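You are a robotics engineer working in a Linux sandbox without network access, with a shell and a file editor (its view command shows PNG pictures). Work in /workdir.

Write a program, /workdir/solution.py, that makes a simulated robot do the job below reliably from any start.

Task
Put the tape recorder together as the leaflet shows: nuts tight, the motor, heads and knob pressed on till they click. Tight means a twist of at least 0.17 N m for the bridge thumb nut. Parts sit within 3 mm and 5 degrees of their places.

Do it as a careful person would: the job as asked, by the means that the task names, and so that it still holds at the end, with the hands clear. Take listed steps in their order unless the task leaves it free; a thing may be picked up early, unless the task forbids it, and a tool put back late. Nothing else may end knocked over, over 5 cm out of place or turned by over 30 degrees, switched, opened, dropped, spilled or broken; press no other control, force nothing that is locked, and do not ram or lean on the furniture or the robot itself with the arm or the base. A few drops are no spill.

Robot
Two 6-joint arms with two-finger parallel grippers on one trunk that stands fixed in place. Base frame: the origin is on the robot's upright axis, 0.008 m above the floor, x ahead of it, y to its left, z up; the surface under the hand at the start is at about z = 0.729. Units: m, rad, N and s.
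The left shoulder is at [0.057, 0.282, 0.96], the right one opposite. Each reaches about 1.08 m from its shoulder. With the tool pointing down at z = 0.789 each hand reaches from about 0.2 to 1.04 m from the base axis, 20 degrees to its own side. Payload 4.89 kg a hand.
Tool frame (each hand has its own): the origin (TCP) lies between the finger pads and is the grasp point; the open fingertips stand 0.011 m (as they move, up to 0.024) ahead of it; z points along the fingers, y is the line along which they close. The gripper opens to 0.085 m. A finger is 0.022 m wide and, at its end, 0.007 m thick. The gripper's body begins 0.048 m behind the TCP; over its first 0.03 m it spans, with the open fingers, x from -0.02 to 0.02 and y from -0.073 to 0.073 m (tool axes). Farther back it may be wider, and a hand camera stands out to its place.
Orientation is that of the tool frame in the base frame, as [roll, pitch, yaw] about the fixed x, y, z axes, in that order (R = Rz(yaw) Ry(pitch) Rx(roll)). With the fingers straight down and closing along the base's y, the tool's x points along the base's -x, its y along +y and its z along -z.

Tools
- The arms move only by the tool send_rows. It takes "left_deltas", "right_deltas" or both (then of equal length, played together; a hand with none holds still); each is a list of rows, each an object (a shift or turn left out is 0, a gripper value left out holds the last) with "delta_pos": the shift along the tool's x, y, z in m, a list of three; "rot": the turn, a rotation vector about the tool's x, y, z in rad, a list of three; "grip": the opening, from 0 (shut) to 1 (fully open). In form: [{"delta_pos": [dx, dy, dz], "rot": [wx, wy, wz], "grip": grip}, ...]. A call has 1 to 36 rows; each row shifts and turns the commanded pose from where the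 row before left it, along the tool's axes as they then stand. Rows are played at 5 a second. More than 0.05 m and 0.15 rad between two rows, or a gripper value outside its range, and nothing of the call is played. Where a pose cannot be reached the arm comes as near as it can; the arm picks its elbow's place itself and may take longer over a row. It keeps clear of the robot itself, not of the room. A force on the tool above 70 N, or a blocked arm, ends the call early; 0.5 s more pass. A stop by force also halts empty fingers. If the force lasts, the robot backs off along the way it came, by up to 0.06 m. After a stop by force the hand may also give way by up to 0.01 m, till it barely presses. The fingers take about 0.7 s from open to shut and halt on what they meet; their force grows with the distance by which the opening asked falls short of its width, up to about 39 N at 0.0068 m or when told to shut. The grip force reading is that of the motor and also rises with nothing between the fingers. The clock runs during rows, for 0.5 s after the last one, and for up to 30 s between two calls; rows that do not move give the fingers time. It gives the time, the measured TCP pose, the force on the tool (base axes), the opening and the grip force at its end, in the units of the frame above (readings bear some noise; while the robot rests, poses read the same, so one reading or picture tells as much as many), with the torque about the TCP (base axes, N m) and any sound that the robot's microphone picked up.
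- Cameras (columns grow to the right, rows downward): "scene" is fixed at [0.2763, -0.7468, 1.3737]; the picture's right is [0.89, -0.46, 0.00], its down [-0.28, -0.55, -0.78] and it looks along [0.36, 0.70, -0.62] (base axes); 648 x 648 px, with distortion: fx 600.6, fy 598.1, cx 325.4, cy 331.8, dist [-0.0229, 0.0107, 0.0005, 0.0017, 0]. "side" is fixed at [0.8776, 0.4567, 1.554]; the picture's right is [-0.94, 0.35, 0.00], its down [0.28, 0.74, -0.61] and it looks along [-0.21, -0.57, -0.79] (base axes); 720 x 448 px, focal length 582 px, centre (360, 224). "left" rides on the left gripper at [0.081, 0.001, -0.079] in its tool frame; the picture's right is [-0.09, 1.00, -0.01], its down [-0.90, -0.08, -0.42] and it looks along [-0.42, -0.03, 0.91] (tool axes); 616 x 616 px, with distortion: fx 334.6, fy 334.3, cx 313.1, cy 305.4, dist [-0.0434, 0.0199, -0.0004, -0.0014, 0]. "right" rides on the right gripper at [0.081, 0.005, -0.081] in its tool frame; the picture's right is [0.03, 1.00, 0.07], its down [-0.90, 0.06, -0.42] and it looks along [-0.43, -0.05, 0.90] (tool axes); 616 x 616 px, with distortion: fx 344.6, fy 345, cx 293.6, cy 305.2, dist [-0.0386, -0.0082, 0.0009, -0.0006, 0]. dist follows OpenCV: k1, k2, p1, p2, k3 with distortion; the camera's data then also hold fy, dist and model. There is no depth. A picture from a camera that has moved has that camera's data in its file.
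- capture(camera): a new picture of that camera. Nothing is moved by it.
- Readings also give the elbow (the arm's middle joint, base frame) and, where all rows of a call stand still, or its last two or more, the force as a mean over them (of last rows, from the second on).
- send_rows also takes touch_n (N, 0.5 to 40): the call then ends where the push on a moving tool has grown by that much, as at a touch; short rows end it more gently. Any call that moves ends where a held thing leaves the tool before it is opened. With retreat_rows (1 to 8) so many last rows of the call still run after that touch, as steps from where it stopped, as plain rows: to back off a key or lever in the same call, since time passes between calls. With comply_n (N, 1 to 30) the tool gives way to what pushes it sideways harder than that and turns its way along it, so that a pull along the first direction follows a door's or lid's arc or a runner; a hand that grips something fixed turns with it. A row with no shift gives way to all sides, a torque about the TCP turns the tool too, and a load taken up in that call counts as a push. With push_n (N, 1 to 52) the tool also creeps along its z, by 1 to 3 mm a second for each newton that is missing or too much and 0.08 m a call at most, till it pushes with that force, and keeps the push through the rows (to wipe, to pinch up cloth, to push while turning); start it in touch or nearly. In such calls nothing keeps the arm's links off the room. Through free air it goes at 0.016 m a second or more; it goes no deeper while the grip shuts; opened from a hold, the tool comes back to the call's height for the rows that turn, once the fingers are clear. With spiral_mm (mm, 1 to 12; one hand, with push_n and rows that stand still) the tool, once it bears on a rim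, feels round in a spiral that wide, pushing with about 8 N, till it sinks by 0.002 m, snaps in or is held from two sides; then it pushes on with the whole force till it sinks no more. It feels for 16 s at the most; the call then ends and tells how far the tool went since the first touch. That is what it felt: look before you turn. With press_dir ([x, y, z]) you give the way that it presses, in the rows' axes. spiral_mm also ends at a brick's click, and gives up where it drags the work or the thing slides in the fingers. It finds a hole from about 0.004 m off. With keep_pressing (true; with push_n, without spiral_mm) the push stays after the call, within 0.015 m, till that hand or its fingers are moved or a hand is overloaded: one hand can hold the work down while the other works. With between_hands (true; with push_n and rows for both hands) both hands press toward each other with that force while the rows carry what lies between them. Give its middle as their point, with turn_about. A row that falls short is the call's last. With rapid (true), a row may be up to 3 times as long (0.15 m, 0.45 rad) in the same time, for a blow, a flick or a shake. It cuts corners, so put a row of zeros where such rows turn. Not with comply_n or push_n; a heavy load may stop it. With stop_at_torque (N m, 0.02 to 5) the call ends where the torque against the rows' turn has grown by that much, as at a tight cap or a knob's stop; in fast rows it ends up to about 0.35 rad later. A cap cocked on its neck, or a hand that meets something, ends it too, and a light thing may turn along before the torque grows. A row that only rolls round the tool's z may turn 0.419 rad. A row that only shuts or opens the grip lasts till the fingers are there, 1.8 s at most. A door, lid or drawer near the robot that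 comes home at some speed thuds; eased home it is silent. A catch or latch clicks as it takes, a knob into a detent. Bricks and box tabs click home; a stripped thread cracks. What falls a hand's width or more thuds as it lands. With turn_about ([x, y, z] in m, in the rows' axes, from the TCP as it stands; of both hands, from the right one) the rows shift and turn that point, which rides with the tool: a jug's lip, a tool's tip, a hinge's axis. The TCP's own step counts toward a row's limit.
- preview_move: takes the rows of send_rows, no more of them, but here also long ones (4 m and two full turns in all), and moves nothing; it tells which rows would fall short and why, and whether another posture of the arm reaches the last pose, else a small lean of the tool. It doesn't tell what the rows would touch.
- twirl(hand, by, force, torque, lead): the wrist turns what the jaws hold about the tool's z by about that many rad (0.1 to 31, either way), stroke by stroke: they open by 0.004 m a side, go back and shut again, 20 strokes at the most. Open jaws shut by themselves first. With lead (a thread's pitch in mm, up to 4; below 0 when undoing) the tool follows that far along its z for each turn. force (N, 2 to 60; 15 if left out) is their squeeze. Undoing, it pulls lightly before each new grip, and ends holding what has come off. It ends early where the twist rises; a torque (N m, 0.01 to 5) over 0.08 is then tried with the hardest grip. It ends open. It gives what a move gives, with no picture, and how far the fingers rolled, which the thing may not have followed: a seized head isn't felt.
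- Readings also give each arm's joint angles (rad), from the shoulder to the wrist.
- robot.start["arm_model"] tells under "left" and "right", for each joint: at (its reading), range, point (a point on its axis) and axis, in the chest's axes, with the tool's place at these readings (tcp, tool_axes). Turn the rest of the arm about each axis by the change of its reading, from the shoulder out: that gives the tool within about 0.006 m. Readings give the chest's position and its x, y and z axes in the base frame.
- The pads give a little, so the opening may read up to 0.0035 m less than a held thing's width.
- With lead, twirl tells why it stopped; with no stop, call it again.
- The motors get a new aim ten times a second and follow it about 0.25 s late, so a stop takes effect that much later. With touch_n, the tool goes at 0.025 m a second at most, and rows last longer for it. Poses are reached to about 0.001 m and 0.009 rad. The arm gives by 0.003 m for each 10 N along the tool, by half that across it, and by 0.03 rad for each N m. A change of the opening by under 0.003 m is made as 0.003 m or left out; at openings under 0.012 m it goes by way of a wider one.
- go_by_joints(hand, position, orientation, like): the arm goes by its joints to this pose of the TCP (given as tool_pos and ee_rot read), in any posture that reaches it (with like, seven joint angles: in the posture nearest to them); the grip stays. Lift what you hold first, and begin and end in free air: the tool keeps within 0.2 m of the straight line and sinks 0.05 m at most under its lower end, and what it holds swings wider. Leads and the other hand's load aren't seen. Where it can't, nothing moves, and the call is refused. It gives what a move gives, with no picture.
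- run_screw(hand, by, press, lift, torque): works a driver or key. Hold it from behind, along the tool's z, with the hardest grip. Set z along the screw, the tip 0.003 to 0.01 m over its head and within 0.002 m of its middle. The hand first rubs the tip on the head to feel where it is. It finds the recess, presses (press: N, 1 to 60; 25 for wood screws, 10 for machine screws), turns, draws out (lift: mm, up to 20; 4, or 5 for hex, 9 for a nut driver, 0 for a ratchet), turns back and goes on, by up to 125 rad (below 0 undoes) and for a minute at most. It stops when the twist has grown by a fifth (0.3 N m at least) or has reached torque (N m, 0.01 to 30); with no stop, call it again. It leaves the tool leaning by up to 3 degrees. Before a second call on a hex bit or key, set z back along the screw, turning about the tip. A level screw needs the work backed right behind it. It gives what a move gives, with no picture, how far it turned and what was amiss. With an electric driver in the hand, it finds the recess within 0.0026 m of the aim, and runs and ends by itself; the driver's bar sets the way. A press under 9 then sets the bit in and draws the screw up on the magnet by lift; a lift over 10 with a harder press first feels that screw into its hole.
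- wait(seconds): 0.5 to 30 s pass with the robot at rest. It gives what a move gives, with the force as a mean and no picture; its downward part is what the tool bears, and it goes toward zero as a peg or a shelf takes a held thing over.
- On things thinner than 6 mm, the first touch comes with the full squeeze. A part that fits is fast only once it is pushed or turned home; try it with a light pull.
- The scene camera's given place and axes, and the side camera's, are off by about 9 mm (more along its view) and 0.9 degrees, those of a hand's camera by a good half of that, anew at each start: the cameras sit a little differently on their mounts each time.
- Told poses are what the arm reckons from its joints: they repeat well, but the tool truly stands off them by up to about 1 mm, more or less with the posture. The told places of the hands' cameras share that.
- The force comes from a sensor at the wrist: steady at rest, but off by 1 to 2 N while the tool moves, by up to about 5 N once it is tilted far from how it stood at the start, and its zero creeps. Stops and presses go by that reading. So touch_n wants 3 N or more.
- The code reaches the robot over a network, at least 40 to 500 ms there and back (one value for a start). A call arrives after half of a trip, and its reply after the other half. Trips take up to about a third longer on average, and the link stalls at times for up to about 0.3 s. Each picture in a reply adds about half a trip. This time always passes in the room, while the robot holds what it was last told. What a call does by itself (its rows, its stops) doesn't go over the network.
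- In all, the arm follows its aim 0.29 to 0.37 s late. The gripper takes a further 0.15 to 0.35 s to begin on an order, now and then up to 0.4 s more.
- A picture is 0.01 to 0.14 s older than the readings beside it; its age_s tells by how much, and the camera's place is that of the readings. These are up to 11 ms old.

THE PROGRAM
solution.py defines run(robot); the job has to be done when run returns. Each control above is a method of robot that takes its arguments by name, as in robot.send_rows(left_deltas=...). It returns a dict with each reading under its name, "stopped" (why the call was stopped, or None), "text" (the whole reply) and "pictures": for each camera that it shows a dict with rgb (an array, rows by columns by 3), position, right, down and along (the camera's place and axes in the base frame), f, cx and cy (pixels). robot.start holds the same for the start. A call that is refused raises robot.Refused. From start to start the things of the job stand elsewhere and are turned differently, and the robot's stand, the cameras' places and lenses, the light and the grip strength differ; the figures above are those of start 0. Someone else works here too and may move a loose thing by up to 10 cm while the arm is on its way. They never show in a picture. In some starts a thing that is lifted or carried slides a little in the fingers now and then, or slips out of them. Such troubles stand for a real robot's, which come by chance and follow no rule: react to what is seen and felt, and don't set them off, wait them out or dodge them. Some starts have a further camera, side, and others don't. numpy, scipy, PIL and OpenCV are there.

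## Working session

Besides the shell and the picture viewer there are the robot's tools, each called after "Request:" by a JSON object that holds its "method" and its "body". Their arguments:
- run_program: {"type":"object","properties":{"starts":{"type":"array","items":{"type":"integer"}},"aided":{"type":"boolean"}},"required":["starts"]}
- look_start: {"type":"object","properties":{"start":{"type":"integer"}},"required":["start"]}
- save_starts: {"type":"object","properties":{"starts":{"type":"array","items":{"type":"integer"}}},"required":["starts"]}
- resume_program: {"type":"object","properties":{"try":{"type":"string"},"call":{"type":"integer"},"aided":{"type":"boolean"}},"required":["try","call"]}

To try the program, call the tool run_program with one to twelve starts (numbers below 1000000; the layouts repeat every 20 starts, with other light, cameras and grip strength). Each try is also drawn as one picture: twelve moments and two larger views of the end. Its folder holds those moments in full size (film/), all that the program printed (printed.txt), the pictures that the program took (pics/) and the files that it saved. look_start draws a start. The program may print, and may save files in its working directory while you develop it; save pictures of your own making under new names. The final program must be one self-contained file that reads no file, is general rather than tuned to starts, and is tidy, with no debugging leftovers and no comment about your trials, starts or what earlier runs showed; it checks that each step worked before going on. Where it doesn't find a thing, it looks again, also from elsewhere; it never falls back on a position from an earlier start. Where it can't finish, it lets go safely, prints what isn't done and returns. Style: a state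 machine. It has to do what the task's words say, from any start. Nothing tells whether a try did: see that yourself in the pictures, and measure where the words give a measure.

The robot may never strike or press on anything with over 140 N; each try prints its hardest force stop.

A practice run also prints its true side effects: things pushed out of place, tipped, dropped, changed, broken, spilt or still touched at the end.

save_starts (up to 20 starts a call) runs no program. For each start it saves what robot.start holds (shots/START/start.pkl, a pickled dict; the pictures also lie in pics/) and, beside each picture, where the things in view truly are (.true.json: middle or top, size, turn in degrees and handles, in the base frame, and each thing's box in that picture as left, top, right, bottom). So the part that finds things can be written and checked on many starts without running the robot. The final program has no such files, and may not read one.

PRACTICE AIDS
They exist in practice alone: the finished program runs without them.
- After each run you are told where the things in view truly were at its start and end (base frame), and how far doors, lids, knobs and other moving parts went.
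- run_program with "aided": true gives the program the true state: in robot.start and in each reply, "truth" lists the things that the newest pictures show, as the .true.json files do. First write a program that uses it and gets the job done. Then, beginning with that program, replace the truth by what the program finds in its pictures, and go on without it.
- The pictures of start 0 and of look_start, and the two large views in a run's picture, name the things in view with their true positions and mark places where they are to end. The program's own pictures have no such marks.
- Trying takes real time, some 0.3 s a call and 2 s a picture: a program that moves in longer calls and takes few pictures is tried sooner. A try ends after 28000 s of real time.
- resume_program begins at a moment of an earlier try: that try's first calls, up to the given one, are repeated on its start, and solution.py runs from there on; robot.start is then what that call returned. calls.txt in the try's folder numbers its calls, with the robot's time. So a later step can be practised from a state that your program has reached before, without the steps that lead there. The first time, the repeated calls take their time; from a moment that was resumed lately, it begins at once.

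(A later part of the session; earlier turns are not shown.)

```bash
cd /workdir && wc -l parts/* dev/tail.py && cat parts/70_job.py
```

```text
   89 parts/10_geometry.py
  138 parts/20_shape.py
  116 parts/25_kinds.py
  255 parts/30_vision.py
  134 parts/40_arm.py
  237 parts/45_finding.py
  126 parts/50_bench.py
  190 parts/60_planning.py
  424 parts/70_job.py
   76 dev/tail.py
 1785 total


# ----------------------------------------------------------------------------------------------------------- the job

TRAVEL_HEIGHT = 0.095  # above the table; it clears the case's spindles
TRIES_PER_STEP = 12
STROKE = 80 * DEG
SNUG, TIGHT, FIRM = 0.1, 0.22, 0.3  # twists in N m


class State(Enum):
    FIND_CASE = auto()
    CALIBRATE = auto()
    TAKE_STOCK = auto()
    CHOOSE = auto()
    HUNT = auto()
    INSPECT = auto()
    GRASP = auto()
    SET_DOWN = auto()
    AIM = auto()
    INSERT = auto()
    PRESS = auto()
    TIGHTEN = auto()
    CHECK = auto()
    RECOVER = auto()
    LEAVE = auto()
    END = auto()


def viewpoint(place, yaw, lean, distance):
    """The tool pose from which its camera looks at a place from that far."""
    axes = tool_axes(yaw, lean)
    return pose(place - axes @ (np.array([0.081, 0, -0.079]) + distance * np.array([-0.42, 0, 0.91])), axes)


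class Job:
    """The state machine. Each state is the method of its name, and returns the next state."""

    def __init__(self, robot):
        self.robot, self.bench = robot, Bench()
        self.arms = [Arm(robot, side) for side in ('left', 'right')]
        self.arm = self.arms[1]
        self.steps, self.tries = list(LEAFLET), Counter()
        self.views, self.shunned = [], []
        self.part = self.plan = self.put = None
        self.fastened = False

    def run(self):
        state = State.FIND_CASE
        while state is not State.END:
            state = self.advance(state)

    def advance(self, state):
        self.tries[state] += 1
        if self.tries[state] > TRIES_PER_STEP:
            return State.END if state is State.LEAVE else State.LEAVE
        try:
            return getattr(self, state.name.lower())()
        except Slipped:
            self.part.frame = self.arm.tool @ inverse(self.plan.grasp.tool)
            return State.CHECK if apart(self.part.middle, self.seat[:3, 3]) < 0.02 else State.HUNT
        except (Blocked, self.robot.Refused):
            return State.LEAVE if state is State.LEAVE else State.RECOVER

    @property
    def step(self):
        return self.steps[0]

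    @property
    def seat(self):
        """The pose in which the part of this step is to end; the heads turn their marks to the front."""
        return spun(self.bench.seat(self.step), np.pi if self.step.kind in (ERASE_HEAD, PLAY_HEAD) else 0)

    # ------------------------------------------------------------------------------------------- moving and looking

    def use(self, arm):
        if arm is not self.arm:
            self.go(self.arm.parking)
            self.arm = arm

    def raised(self, tool):
        """The tool pose lifted till the hand and what it holds clear everything on the mat."""
        points = hand_shape(0.03).edge_points
        if self.arm.held_gap:
            points = np.vstack([points, apply(inverse(self.plan.grasp.tool), self.part.shape.edge_points)])
        return shifted(tool, UP * max(0.0, self.bench.level + TRAVEL_HEIGHT - apply(tool, points)[:, 2].min()))

    def go(self, goal, gap=None):
        """Goes up, across and down to the goal; it stays nearer to the robot where the leaflet is in the way."""
        arm, room = self.arm, Room(self.bench, self.part)
        start, end = self.raised(arm.tool), self.raised(goal)
        for detour in np.outer((0, 0.02, 0.05, 0.08, 0.12), UP - X):
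            across = arm.route(shifted(start, detour), shifted(end, detour), 0.03)
            if all(room.crowding(arm, tool, round(max(arm.gap, gap or 0), 2)) == 0 for tool in across):
                break
        if start[2, 3] > arm.tool[2, 3] + 0.002 and not arm.move(start, step=0.015):
            raise Blocked
        if not all(arm.move(tool, gap=gap) for tool in ([across[0], across[-1], end] if detour.any() else [end])):
            raise Blocked
        if end[2, 3] > goal[2, 3] + 0.001 and not arm.move(goal, step=0.005, touch_n=7):
            raise Blocked

    def look_from(self, tool):
        while self.arm.strain(tool) > 0.8 and apart(tool[:3, 3], self.arm.base) > 0.5:
            tool = shifted(tool, unit((self.arm.base - tool[:3, 3]) * (1, 1, 0)) * 0.01)
        self.go(tool, FULL_GAP)
        return self.arm.look()

    def look_around(self, middle):
        """Pictures of the side of the mat that belongs to the arm in use."""
        shifts = np.array([(-0.17, 0.09, 0.19), (-0.17, 0.29, 0.19), (0, 0.29, 0.24), (0.1, 0.25, 0.32)])
        return [self.look_from(pose(middle + shift * (1, self.arm.sign, 1), tool_axes(0))) for shift in shifts]

    def look_at(self, thing, distance, count=2):
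        """Pictures of a thing from different sides."""
        room, views, others = Room(self.bench), [], [other for other in self.bench.assembly if other is not thing]
        stands = list(itertools.product(full_circle(24), (20 * DEG, 0, 35 * DEG, -20 * DEG)))
        tools = [self.raised(viewpoint(thing.middle, yaw, lean, distance)) for yaw, lean in stands]
        hidden = [1 - in_sight(thing.corners[::8] + UP * 0.003, apply(tool, (0.081, 0, -0.079)), others).mean()
                  for tool in tools]
        yaws, leans = np.transpose(stands)
        costs = 4 * np.array(hidden) + 1.5 * np.abs(leans - 20 * DEG)
        for _ in range(count):
            index = room.easiest(self.arm, tools, FULL_GAP, costs)[1]
            if index is not None:
                views.append(self.look_from(tools[index]))
                costs += 2 * np.maximum(np.cos(yaws - yaws[index]) + 0.3, 0)
        return views

    def nearest_arm(self, place):
        return min(self.arms, key=lambda arm: apart(arm.base, place) + 0.1 * (arm is not self.arm))

    def track_case(self, views, blockers=()):
        """Follows the case, which may have shifted, and tells whether the views show it."""
        bench = self.bench
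        blockers = [*bench.assembly[1:], *blockers]

        def fitted(frame):
            case = fit(bench.case.at(frame), views, (3, 3, 0.5, 0.1, 0.1, 2), blockers, (9, 6, 4, 3, 2, 2))
            return grade(case, views, blockers)

        case = fitted(bench.case.frame)
        if case.score < 0.2:
            moved = find_case(views, bench.case.frame[:3, 3], 0.13, [bench.scale])[0]
            case = max(case, fitted(moved.frame), key=lambda each: each.score) if moved.score else case
        if case.score > 0.15:
            bench.move_case(case.frame)
        return case.score > 0.15

    def push(self, forces):
        """Pushes down harder and harder till it clicks, then eases off."""
        arm = self.arm
        for force in forces:
            arm.send([STILL] * 4, push_n=force, press_dir=(-arm.tool[2, :3]).tolist())
            if arm.clicked or arm.stopped:
                break
        arm.lift(max(arm.force[2], 0) * 0.5 * MM)

    # --------------------------------------------------------------------------------------------------- the states

    def find_case(self):
        turn_number = self.tries[State.FIND_CASE] - 1
        place = WORK_MIDDLE + (-0.1, 0.15, 0.34) + (0.07 * COMPASS[5 * turn_number % 16] if turn_number else 0)
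        self.views = []
        for arm in self.arms:
            self.use(arm)
            self.views.append(self.look_from(pose(place * (1, arm.sign, 1), tool_axes(0))))
            learn_mat_colour(arm, self.views, self.bench.level)
        case, scale = find_case(self.views, WORK_MIDDLE, 0.33, np.arange(0.89, 1.12, 0.037))
        if case.score < 0.1:
            return State.FIND_CASE
        self.bench.scale, self.bench.assembly = scale, [case]
        return State.CALIBRATE

    def calibrate(self):
        bench, case, scales = self.bench, self.bench.case, []
        for arm in self.arms[::-1]:
            self.use(arm)
            middle, yaw = case.frame[:3, 3], heading(case.middle - arm.base)
            views = [view for view in self.views if view.arm is arm]
            for axes, distance in ((tool_axes(yaw - 70 * DEG), 0.12), (tool_axes(yaw + 70 * DEG), 0.12),
                                   (tool_axes(yaw, 25 * DEG), 0.15)):
                views.append(self.look_from(pose(middle + UP * 0.03 - axes @ (-0.02, 0, distance), axes)))
            views += self.look_around(middle)
            case = max((grade(lock_on(case.at(spun(case.frame, angle)), views[3], 0.025, 0.03), views[3:4])
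                        for angle in (0, np.pi)), key=lambda each: each.score)
            case, scale = calibrate(arm, views[:5], Thing(CASE, bench.shape(CASE), case.frame), bench.scale)
            learn_mat_colour(arm, views, case.frame[2, 3])
            if grade(case, views).score < 0.2:
                arm.camera_fix = np.eye(4)
                return State.FIND_CASE
            scales.append(scale)
            self.views += views[1:]
        bench.level, bench.scale = case.frame[2, 3], np.mean(scales)
        bench.assembly = [Thing(CASE, bench.shape(CASE), case.frame)]
        return State.TAKE_STOCK

    def take_stock(self):
        """Maps the bench and finds the loose parts; when it comes to this again, it looks from other places."""
        bench, turn_number = self.bench, self.tries[State.TAKE_STOCK]
        again = bench.mat.any()
        if turn_number > 4:
            return State.LEAVE
        if again:
            self.views = []
            for arm in sorted(self.arms, key=lambda arm: arm is not self.arm):
                self.use(arm)
                self.views += self.look_at(bench.case, 0.28, 3)
                self.views += self.look_around(bench.case.frame[:3, 3] + 0.04 * COMPASS[5 * turn_number % 16])
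            self.track_case(self.views[:3])
        bench.loose = []
        bench.chart(self.views)
        mat = distance_from(bench.mat) < 0.035 * turn_number
        bench.take_stock([step.kind for step in self.steps], self.views, mat, bench.level, False)
        if again:
            self.seek(mat)
        return State.CHOOSE

    def seek(self, region):
        """Looks for missing parts of this step's kind, lying any way, on the table and on the case."""
        bench, kind = self.bench, self.step.kind
        on_case = bench.footprints([bench.case])
        for cells, level in ((region & ~on_case, 0), (region & on_case, DECK)):
            missing = [step.kind for step in self.steps].count(kind) - [thing.kind for thing in bench.loose].count(kind)
            bench.take_stock([kind] * missing, self.views, cells, bench.level + level * bench.scale * MM, True)

    def choose(self):
        """Takes the next step of the leaflet, and the nearest part for it."""
        if not self.steps:
            return State.LEAVE
        parts = [thing for thing in self.bench.loose if thing.kind is self.step.kind]
        self.part = min(parts, key=lambda part: apart(part.middle, self.seat[:3, 3]), default=None)
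        return State.INSPECT if self.part else State.TAKE_STOCK

    def hunt(self):
        """Looks around the place where the part was last known."""
        bench, lost = self.bench, self.part
        bench.loose.remove(lost)
        self.part = None
        lost.frame[2, 3] = bench.level
        self.views = self.look_at(lost, 0.28, 3)
        self.track_case(self.views)
        self.seek(bench.around(lost.middle, 0.15) & (distance_from(bench.mat) < 0.1))
        return State.CHOOSE

    def inspect(self):
        """Looks closely at the part, and plans its next carry."""
        bench, part = self.bench, self.part
        self.use(self.nearest_arm(part.middle))
        self.views = self.look_at(part, 0.15 + part.shape.extent, 3 if len(part.kind.twins) > 2 else 2)
        seen = locate(part, self.views, bench.assembly)
        if seen.score < LEAST_SCORE:
            bench.decoys.append(part.at(part.frame.copy()))
            return State.HUNT
        part.frame = seen.frame
        self.plan = Planner(bench, self.arms, part, self.seat).plan(self.arm, self.shunned)
        return State.GRASP if self.plan.arm else State.INSPECT

    def grasp(self):
        part, plan, arm, blockers = self.part, self.plan, self.plan.arm, self.bench.assembly
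        self.use(arm)
        self.shunned.append(plan.pick)
        self.put = inverse(self.seat) @ plan.put @ inverse(plan.grasp.tool)
        part.frame = plan.pick @ inverse(plan.grasp.tool)
        fingertips = apply(plan.pick, hand_shape(plan.grasp.width).edge_points)[:, 2].min()
        self.go(shifted(plan.pick, UP * (part.corners[:, 2].max() + 0.012 - fingertips)), plan.grasp.width + PICK_PLAY)
        views = [arm.look()]
        seen = fit(part.at(part.frame), views, (2, 2, 0.1, 0.3, 0.3, 2), blockers, (5, 4, 3, 2), margin=2 * MM)
        if grade(seen, views, blockers).score < 0.7 * LEAST_SCORE:
            return State.INSPECT
        part.frame, pick = seen.frame, seen.frame @ plan.grasp.tool
        if not arm.move(pick, step=0.005, touch_n=6) and arm.tool[2, 3] > pick[2, 3] + 0.001:
            raise Blocked
        arm.grip(plan.grasp.width - SQUEEZE)
        if not -0.004 < arm.gap - plan.grasp.width < 0.002:
            arm.let_go(PICK_PLAY)
            return State.INSPECT
        self.shunned.pop()
        arm.held_gap = arm.gap
        return State.AIM if plan.to_seat else State.SET_DOWN

    def set_down(self):
        arm, plan = self.arm, self.plan
        self.go(shifted(plan.put, UP * 0.008))
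        arm.sink(plan.put[2, 3] - 0.003, 3, step=0.002)
        self.part.frame = arm.tool @ inverse(plan.grasp.tool)
        arm.let_go(PICK_PLAY)
        return State.INSPECT

    def aim(self):
        """Looks at the seat from two sides, and at how the part sits in the fingers."""
        arm, bench, part, grasp = self.arm, self.bench, self.part, self.plan.grasp

        def hover():
            return shifted(self.seat @ self.put @ grasp.tool, UP * (self.step.entry * bench.scale * MM + 0.008))

        spins = np.array([90, -90, 60, -60, 0]) * DEG
        tools = [spun(self.raised(hover()), spin) for spin in spins]
        index = Room(bench, part).easiest(arm, tools, arm.gap, 2 * np.cos(spins))[1]
        views = []
        for first in (True, False):
            self.go(tools[-1 if index is None else index] if first else hover())
            views.append(arm.look())
            part.frame = arm.tool @ inverse(grasp.tool)
            loads = [part.at(view.tool @ inverse(grasp.tool)) for view in views]
            before = self.seat
            if not self.track_case(views, loads):
                raise Blocked
            if apart(before[:3, 3], self.seat[:3, 3]) > 0.01:
                return State.AIM
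        if self.step.holder is BRIDGE:
            bridge = bench.holder(self.step)
            fit(bridge, views, (1, 1, 0.5, 0.3, 0.3, 1), [*loads, *bench.assembly[bench.assembly.index(bridge) + 1:]])
        fit(part, views[1:], (1.5, 0.3, 0.4, 1, 3, 1), (), (6, 4, 3, 2, 2), arm.tool[:3, :3], 0.7 * MM)
        grasp.tool = inverse(part.frame) @ arm.tool
        return State.INSERT

    def insert(self):
        arm, step, size = self.arm, self.step, self.bench.scale * MM
        home = self.seat @ self.put @ self.plan.grasp.tool
        arm.clicked = self.fastened = False
        arm.settle(shifted(home, UP * (step.entry * size + 0.003)))
        slack = 0.002 if step.fastening is Fastening.NONE else 7.5 * size
        if not any(arm.sink(home[2, 3] - 0.002, 8) < slack + 0.002 for _ in range(3)):
            arm.send([STILL] * 3, push_n=10, spiral_mm=3, press_dir=(-arm.tool[2, :3]).tolist())
            arm.sink(home[2, 3] - 0.002, 8)
        if step.fastening is Fastening.CLICK and not arm.clicked and arm.tool[2, 3] < home[2, 3] + slack:
            self.push((15, 22, 30))
        self.part.frame = arm.tool @ inverse(self.plan.grasp.tool)
        arm.let_go(PUT_PLAY)
        self.fastened = step.fastening is Fastening.NONE or arm.clicked
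        return State.CHECK

    def press(self):
        """Presses the part home with the shut fingertips."""
        arm, top = self.arm, apply(self.part.frame, UP * self.part.shape.height)
        stands = list(itertools.product(full_circle(24), (0, 15 * DEG, -15 * DEG)))
        tools = [pose(top, tool_axes(yaw, lean)) @ pose((-0.006 * np.sign(lean), 0, -tip_reach(0))) for yaw, lean in stands]
        tool = tools[Room(self.bench, self.part).easiest(arm, tools, 0.0, [4 * abs(lean) for _, lean in stands])[1] or 0]
        self.go(shifted(tool, UP * 0.008), 0.0)
        arm.sink(tool[2, 3] - 0.004, 4)
        self.push((15, 25, 35, 50))
        self.fastened = arm.clicked or self.tries[State.PRESS] > 1
        return State.CHECK

    def tighten(self):
        """Runs the nut down in strokes that keep the fingers off the pin beside it, then twists it tight."""
        arm, width = self.arm, 2 * self.part.shape.radius
        place = apply(self.seat, UP * (7.5 * self.bench.scale * MM + tip_reach(width)))
        room, tools = Room(self.bench, self.part), [pose(place, tool_axes(yaw)) for yaw in full_circle(36)]
        costs = {each: [sum(min(each.effort(spun(tool, angle)) + room.crowding(each, spun(tool, angle), width + 0.005), 99)
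                            for angle in np.linspace(-0.6, 0.6, 5) * STROKE) for tool in tools] for each in self.arms}
        arm = min(self.arms, key=lambda each: min(costs[each]) + 2 * (each is not arm))
        self.use(arm)
        start = spun(tools[np.argmin(costs[arm])], STROKE / 2)

        def twist(torque):
            arm.grip(width + 0.006)
            arm.move(start)
            arm.grip(0)
            arm.send(roll_rows(0.72, ROWS_PER_CALL), stop_at_torque=torque)
            return 'torque' in arm.stopped

        self.go(start, width + 0.006)
        for _ in range(45):
            back = wrapped(tool_yaw(arm.tool) - tool_yaw(start))
            arm.send([grip_row(width + 0.006), *roll_rows(back, 4), STILL, grip_row(width - 0.002), *roll_rows(STROKE, 4)],
                     stop_at_torque=SNUG)
            self.fastened = bool(arm.stopped) and twist(TIGHT)
            if self.fastened:
                twist(FIRM)
                twist(FIRM)
                break
        arm.grip(width + 0.006)
        return State.CHECK

    def check(self):
        """Looks whether the part is on its pin, and how far down."""
        bench, part, step = self.bench, self.part, self.step
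        self.views = self.look_at(part.at(self.seat), 0.13 + part.shape.extent)
        self.track_case(self.views, [part.at(self.seat)])
        lifts = np.arange(0, step.entry + 2, 1.5) * bench.scale * MM
        seen = max((grade(part.at(shifted(self.seat, UP * lift)), self.views, bench.assembly) for lift in lifts),
                   key=lambda each: each.score)
        grade(fit(seen, self.views, (0.7, 0.7, 1.5, 2, 2, 3), bench.assembly), self.views, bench.assembly)
        if seen.score < 0.5 * LEAST_SCORE:
            return State.HUNT
        part.frame = seen.frame
        short = np.linalg.norm(seen.middle - part.at(self.seat).middle)
        if step.fastening is not Fastening.NONE and not self.fastened and short < 0.009:
            return State.PRESS if step.fastening is Fastening.CLICK else State.TIGHTEN
        if short > 0.0022 or seen.tilt > 4 * DEG:
            return State.INSPECT
        bench.loose.remove(part)
        bench.assembly.append(part)
        self.steps.pop(0)
        self.part, self.shunned, self.tries, self.fastened = None, [], Counter(), False
        return State.CHOOSE

    def recover(self):
        """Backs off from what the hand met; a held part is set down to be taken anew."""
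        arm = self.arm
        arm.lift(0.02)
        if not self.bench.mat.any():
            return State.FIND_CASE
        if arm.held_gap:
            self.bench.bare &= ~self.bench.around(arm.tool[:3, 3], 0.02)
            self.plan.put = Planner(self.bench, self.arms, self.part, self.seat).set_down(arm, self.plan.grasp)[1]
            self.plan.put = self.plan.pick if self.plan.put is None else self.plan.put
            return State.SET_DOWN
        return State.INSPECT if self.part else State.CHOOSE

    def leave(self):
        if self.steps and self.tries[State.LEAVE] == 1:
            print('Not fitted:', ', '.join(step.kind.name for step in self.steps))
        if self.arm.held_gap:
            self.plan.put = self.plan.pick
            self.set_down()
        self.go(self.arm.parking, FULL_GAP)
        return State.END


def run(robot):
    Job(robot).run()
```

```bash
cd /workdir && cat parts/10_geometry.py parts/20_shape.py parts/25_kinds.py
```

```text
"""Assembles the tape recorder in the order of its leaflet.

Every part is known as a few cylinders and boxes. Their outlines are fitted to the pictures of the hand cameras, which
gives each pose; the job itself is the state machine at the end of this file.
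"""
import functools
import itertools
from collections import Counter
from dataclasses import dataclass
from enum import Enum, auto

import cv2
import numpy as np
from scipy.spatial import cKDTree
from scipy.spatial.transform import Rotation

MM = 0.001
DEG = np.pi / 180
X, Y, UP = np.eye(3)


# ---------------------------------------------------------------------------------------------------------- geometry

def pose(position=(0, 0, 0), axes=np.eye(3)):
    result = np.eye(4)
    result[:3, :3] = axes
    result[:3, 3] = position
    return result


def turn(vector):
    """The rotation matrix of a rotation vector."""
    return cv2.Rodrigues(np.asarray(vector, float))[0]


def turn_vector(axes):
    return Rotation.from_matrix(axes).as_rotvec()


def inverse(frame):
    return pose(-frame[:3, :3].T @ frame[:3, 3], frame[:3, :3].T)


def apply(frame, points):
    return np.asarray(points) @ frame[:3, :3].T + frame[:3, 3]


def shifted(frame, shift):
    return pose(frame[:3, 3] + shift, frame[:3, :3])


def spun(frame, angle):
    """The frame turned about the upright through its origin."""
    return pose(frame[:3, 3], turn(UP * angle) @ frame[:3, :3])


def unit(vectors):
    return vectors / np.maximum(np.linalg.norm(vectors, axis=-1, keepdims=True), 1e-12)


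def heading(vector):
    return np.arctan2(vector[1], vector[0])


def wrapped(angle):
    return (angle + np.pi) % (2 * np.pi) - np.pi


def angle_between(first, second):
    return np.arccos(np.clip(unit(first) @ unit(second), -1, 1))


def apart(first, second):
    """The level distance of two points."""
    return np.hypot(first[0] - second[0], first[1] - second[1])


def full_circle(count):
    return np.arange(count) * 2 * np.pi / count


def tool_yaw(tool):
    return wrapped(heading(tool[:3, 1]) - np.pi / 2)


def tool_axes(yaw, lean=0.0):
    """The tool pointing down with its camera looking toward yaw; a positive lean tips the fingers that way too."""
    return turn(UP * yaw) @ turn(-Y * lean) @ np.diag([-1.0, 1.0, -1.0])


# ------------------------------------------------------------------------------------------------------------ shapes

@dataclass
class Round:
    """An upright cylinder, in mm; without height it is a mark or a hole's mouth."""
    radius: float
    bottom: float
    top: float
    paint: str
    x: float = 0.0
    y: float = 0.0
    outlined: bool = True


@dataclass
class Block:
    """A box, in mm; flat in one direction it is a mark or a socket's mouth."""
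    length: float
    width: float
    bottom: float
    top: float
    paint: str
    x: float = 0.0
    y: float = 0.0
    outlined: bool = True


class Shape:
    """A rigid thing made of rounds and blocks, scaled to metres."""

    def __init__(self, pieces, scale=1.0):
        self.size = size = scale * MM
        self.pieces = pieces
        self.is_round = np.array([isinstance(piece, Round) for piece in pieces])
        self.middles = size * np.array([(piece.x, piece.y, (piece.bottom + piece.top) / 2) for piece in pieces])
        self.halves = size * np.array([
            (*((piece.radius, piece.radius) if is_round else (piece.length / 2, piece.width / 2)),
             (piece.top - piece.bottom) / 2) for piece, is_round in zip(pieces, self.is_round)])
        self.solid = self.halves.min(axis=1) > 0
        self.height = (self.middles + self.halves)[:, 2].max()
        self.radius = self.halves[:, :2].max()
        self.middle = UP * self.height / 2
        self.extent = np.linalg.norm(np.abs(self.middles - self.middle) + self.halves, axis=1).max()
        edges = [(np.empty((0, 3)), np.empty((0, 3)))]
        edges += [self._rims(i) if self.is_round[i] else self._borders(i)
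                  for i, piece in enumerate(pieces) if piece.outlined]
        self.edge_points, self.edge_ways = (np.vstack(column) for column in zip(*edges))
        spots = [self._spots(i) for i in range(len(pieces))]
        self.spots = np.vstack(spots)
        self.paints = np.repeat([piece.paint for piece in pieces], [len(points) for points in spots])

    def _rims(self, index):
        radius, _, half = self.halves[index]
        count = int(np.clip(round(self.pieces[index].radius / 3) * 8, 16, 40))
        angles = full_circle(count)
        outward = np.column_stack([np.cos(angles), np.sin(angles), 0 * angles])
        levels = (-half, half) if half > 0 else (0.0,)
        points = [self.middles[index] + radius * outward + UP * level for level in levels]
        return np.vstack(points), np.tile(np.cross(UP, outward), (len(levels), 1))

    def _borders(self, index):
        half = self.halves[index]
        points, ways = [], []
        for axis in np.flatnonzero(half):
            count = int(np.clip(round(np.sqrt(half[axis] / MM)) * 2, 2, 24))
            for corner in itertools.product(*[{0.0} if i == axis else {-half[i], half[i]} for i in range(3)]):
                steps = (2 * np.arange(count) + 1 - count) / (count + 0.5) * half[axis]
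                points.append(self.middles[index] + corner + np.outer(steps, np.eye(3)[axis]))
                ways.append(np.tile(np.eye(3)[axis], (count, 1)))
        return np.vstack(points), np.vstack(ways)

    def _spots(self, index):
        """Points on the faces of a piece where its paint is looked for."""
        if self.is_round[index]:
            ring = [(np.cos(angle), np.sin(angle)) for angle in full_circle(8)]
            rings = ((0.8, -1), (1, 0), (0.8, 1)) if self.solid[index] else ((0.8, 0),)
            spots = [(x * part, y * part, z) for x, y in ring for part, z in rings]
        else:
            spots = [np.roll((side, a, b), axis) for axis in range(3) for side in (-1, 1)
                     for a in (-0.6, 0.6) for b in (-0.6, 0.6) if self.solid[index] or not self.halves[index, axis]]
        return self.middles[index] + np.unique(np.array(spots) * self.halves[index], axis=0)

    def edges(self, eye):
        """Points and directions of all edges, with the flanks that the cylinders show to the eye."""
        tall = self.is_round & (self.halves[:, 2] > 1.6 * MM)
        middles, halves = self.middles[tall], self.halves[tall]
        toward = (eye - middles) * (1, 1, 0)
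        cosine = np.minimum(halves[:, :1] / np.maximum(np.linalg.norm(toward, axis=1, keepdims=True), 1e-9), 1)
        toward = unit(toward)
        flanks = [middles + halves[:, :1] * (cosine * toward + side * np.sqrt(1 - cosine ** 2) * np.cross(UP, toward))
                  + UP * halves[:, 2:] * level for side in (-1, 1) for level in (-0.72, -0.36, 0, 0.36, 0.72)]
        return np.vstack([self.edge_points, *flanks]), np.vstack([self.edge_ways, np.tile(UP, (10 * len(middles), 1))])

    def hides(self, points, eye, margin=-0.1 * MM):
        """Which points the solid pieces, grown by the margin, hide from the eye."""
        halves, is_round = self.halves[self.solid] + margin, self.is_round[self.solid]
        start = points[:, None] - self.middles[self.solid]
        ray = (eye - points)[:, None] + 1e-12
        first, second = (-halves - start) / ray, (halves - start) / ray
        enter, leave = np.minimum(first, second).max(axis=2), np.maximum(first, second).min(axis=2)
        level = (ray[..., :2] ** 2).sum(axis=2)
        nearest = -(start[..., :2] * ray[..., :2]).sum(axis=2) / level
        chord = np.sqrt(np.maximum(nearest ** 2 - ((start[..., :2] ** 2).sum(axis=2) - halves[:, 0] ** 2) / level, 0))
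        enter = np.where(is_round, np.maximum(enter, nearest - chord), enter)
        leave = np.where(is_round, np.minimum(leave, nearest + chord), leave)
        return (np.minimum(leave, 1) > np.maximum(enter, 0)).any(axis=1)

    def distances(self, points):
        """The distance of each point from each solid piece, below zero inside it."""
        offset = np.abs(points[:, None] - self.middles[self.solid])
        outside = offset - self.halves[self.solid]
        is_round = self.is_round[self.solid]
        outside[:, is_round, 0] = np.hypot(offset[:, is_round, 0], offset[:, is_round, 1]) \
            - self.halves[self.solid][is_round, 0]
        outside[:, is_round, 1] = -1
        return np.linalg.norm(np.maximum(outside, 0), axis=2) + np.minimum(outside.max(axis=2), 0)


def tip_reach(gap):
    """How far the fingertips stand ahead of the TCP at an opening; they swing on links of 57 mm."""
    return np.sqrt(0.057 ** 2 - ((gap - 0.0127) / 2) ** 2) - 0.0326


def finger_pieces(gap):
    half, tip = gap / 2 / MM, tip_reach(gap) / MM
    pieces = []
    for side in (-1, 1):
        pieces += [Block(22, 7.5, tip - 38, tip, 'black', y=side * (half + 3.75)),
                   Block(16, 14, tip - 38, tip - 7, 'black', y=side * (half + 7)),
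                   Block(28, 38, tip - 52, tip - 36, 'black', y=side * (half + 19))]
    return pieces + [Block(40, 127 + half / 2, -95, tip - 48, 'black')]


@functools.lru_cache
def hand_shape(gap):
    """The gripper at an opening, with its camera's bracket and its flange."""
    return Shape([*finger_pieces(gap), Block(160, 60, -125, -80, '', x=19), Round(46, -190, -85, '')])


# --------------------------------------------------------------------------------------------------- the kit's parts
# Sizes are in mm for a kit of scale one. The case's x points to the right and its y to the back.

DECK, WASHER, PILLAR, PLATE = 32.0, 33.0, 52.6, 4.0
SUPPLY, TAKE_UP, MOTOR_HOLE = (-50.1, 42.4), (50.1, 42.4), (-28.0, -4.0)
IDLER_PIN, FLYWHEEL_PIN, KNOB_PIN = (-6.4, -11.55), (34.0, -26.0), (98.1, 6.1)
STUDS = ((-72.0, -40.0), (72.0, -40.0))
BRIDGE_MIDDLE = (0.0, -38.0)
BRIDGE_HOLES, GUIDE_PINS = ((-72.0, -2.0), (72.0, -2.0)), ((-52.0, 13.0), (56.0, 13.0))
CAPSTAN_HOLE, ROLLER_PIN, ERASE_PEG, PLAY_PEG = (34.0, 12.0), (34.0, -1.0), (-28.0, 8.0), (0.0, 8.0)


@dataclass(eq=False)
class Kind:
    """A sort of part."""
    name: str
    pieces: list  # the first is the one to grip
    key_paint: str
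    rests: tuple = (0,)  # the tilts about its x at which it may lie, the usual one first
    twins: tuple = ((0, 0, 0),)  # the turns after which only small marks tell it from itself
    is_round: bool = True
    tips: float = 2.0  # how high above its foot the fingertips grip it when it stands
    ledge: float = 0.0  # the height of a shoulder that the fingers can't pass


def pin(place, top):
    return [Round(6.2, WASHER, WASHER, '', *place), Round(2.95, WASHER, top - 2.3, '', *place),
            Round(2.0, top - 2.3, top, '', *place, outlined=False)]


def stud(place):
    return [Round(5.8, DECK, PILLAR, '', *place), Round(3.0, PILLAR, 67.5, '', *place),
            Round(2.0, 67.5, 69.5, '', *place, outlined=False)]


def head(name, paint):
    pieces = [Block(17, 13, 0, 17, paint), Block(3, 0, 5, 13, '', y=6.5), Block(12, 8, 0, 0, '')]
    twins = tuple(itertools.product((0, 180), (0, 90, 180, 270), (0,)))
    return Kind(name, pieces, paint, (90, 0), twins, is_round=False, tips=5)


def bore(radius, height, paint=''):
    return [Round(radius, level, level, paint) for level in (0, height)]


def wheel(name, radius, height, core, paint, hole):
    faces = [*bore(core, height, paint), *bore(hole, height)]
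    return Kind(name, [Round(radius, 0, height, 'black'), *faces], 'black', (0, 90), tips=4)


def reel(name, paint, core):
    pieces = [Round(29, 0, 1.5, ''), Round(29, 10.5, 12, paint), core, Round(3.6, 12, 12, '')]
    return Kind(name, pieces, paint, (0, 90), tips=0.6)


CASE = Kind('case', [
    Block(225.7, 154.6, 0, DECK, 'cream', y=0.4, outlined=False), Block(225.7, 154.6, DECK, DECK, '', y=0.4),
    Block(232.1, 161, 32.9, 32.9, '', y=0.4), Round(13.4, DECK, DECK, '', *MOTOR_HOLE),
    *[Block(3.2, 161, 0, 32.9, 'red', side * 114.45, 0.4, False) for side in (-1, 1)],
    *[Block(232.1, 3.2, 0, 32.9, 'red', 0, 0.4 + side * 78.9, False) for side in (-1, 1)],
    *pin(SUPPLY, 72), *pin(TAKE_UP, 72), *pin(IDLER_PIN, 49.5), *pin(FLYWHEEL_PIN, 45.5), *pin(KNOB_PIN, 46.5),
    *stud(STUDS[0]), *stud(STUDS[1])], 'red', is_round=False)
BRIDGE = Kind('bridge', [
    Block(168, 42, 0, PLATE, 'dark'), Round(3.95, PLATE, PLATE, '', *CAPSTAN_HOLE),
    *[Round(3.6, PLATE, PLATE, '', *place) for place in BRIDGE_HOLES],
    *[Round(2.75, PLATE, 18, '', *place) for place in (*GUIDE_PINS, ROLLER_PIN)],
    *[Round(2.0, 18, 20, '', *place, outlined=False) for place in (*GUIDE_PINS, ROLLER_PIN)],
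    *[Block(9, 5, PLATE, 11.5, '', *place) for place in (ERASE_PEG, PLAY_PEG)]],
    'dark', twins=((0, 0, 0), (0, 0, 180)), is_round=False, tips=0.6)
FLYWHEEL = Kind('flywheel', [Round(26.7, 0, 14, 'brass'), Round(3, 14, 40, ''), Round(2, 40, 42, '', outlined=False)],
                'brass', (0, 131))
MOTOR = Kind('motor', [Round(6.8, 24, 38, 'brass'), Round(15.7, 22, 24, 'steel'), Round(13, 0, 22, 'steel')],
             'brass', (82, 0), tips=25, ledge=25)
PLATTER = Kind('platter', [Round(19.7, 0, 12, 'blue'), Round(8.6, 12, 18, 'blue'), *bore(3.1, 18)], 'blue', (0, 90, 180))
NUT = Kind('thumb nut', [Round(10.5, 5, 15, 'steel'), Round(7, 0, 5, 'steel'), *bore(3.3, 15)],
           'steel', (0, 90, 180), tips=6.5)
GUIDE = Kind('tape guide', [Round(6.5, 0, 1.9, 'green'), Round(5.5, 1.9, 12.1, 'green', outlined=False),
                            Round(6.5, 12.1, 14, 'green'), *bore(3.65, 14)], 'green', (0, 90), tips=6)
KNOB = Kind('knob', [Round(10, 0, 16, 'orange'), Round(8.5, 16, 17, 'orange', outlined=False), Round(4, 0, 0, '')],
            'orange', (0, 90), ((0, 0, 0), (180, 0, 0)), tips=4)
IDLER, ROLLER = wheel('idler', 15, 12, 10.8, 'yellow', 3.9), wheel('pinch roller', 9.25, 12.7, 5.7, 'brass', 3.65)
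ERASE_HEAD, PLAY_HEAD = head('erase head', 'red'), head('play head', 'steel')
FULL_REEL = reel('full reel', 'tan', Round(27, 1.5, 10.5, '', outlined=False))
EMPTY_REEL = reel('empty reel', 'white', Round(11, 1.5, 10.5, '', outlined=False))


class Fastening(Enum):
    NONE = auto()
    CLICK = auto()
    THREAD = auto()


@dataclass(eq=False)
class Step:
    """A part's seat on the case or on the bridge, and how high above it the part's foot meets the pin or hole."""
    kind: Kind
    holder: Kind
    place: tuple
    level: float
    entry: float
    fastening: Fastening = Fastening.NONE


LEAFLET = [
    Step(MOTOR, CASE, MOTOR_HOLE, 10, 22, Fastening.CLICK), Step(FLYWHEEL, CASE, FLYWHEEL_PIN, WASHER, 13),
    Step(IDLER, CASE, IDLER_PIN, WASHER, 17),
    Step(PLATTER, CASE, SUPPLY, WASHER, 39), Step(PLATTER, CASE, TAKE_UP, WASHER, 39),
    Step(BRIDGE, CASE, BRIDGE_MIDDLE, PILLAR, 23),
    *[Step(NUT, CASE, place, PILLAR + PLATE, 13, Fastening.THREAD) for place in STUDS],
    Step(PLAY_HEAD, BRIDGE, PLAY_PEG, PLATE, 8, Fastening.CLICK),
    Step(ERASE_HEAD, BRIDGE, ERASE_PEG, PLATE, 8, Fastening.CLICK),
    *[Step(GUIDE, BRIDGE, place, PLATE, 16) for place in GUIDE_PINS], Step(ROLLER, BRIDGE, ROLLER_PIN, PLATE, 19),
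    Step(EMPTY_REEL, CASE, TAKE_UP, 51, 21), Step(FULL_REEL, CASE, SUPPLY, 51, 21),
    Step(KNOB, CASE, KNOB_PIN, WASHER, 14, Fastening.CLICK)]
```

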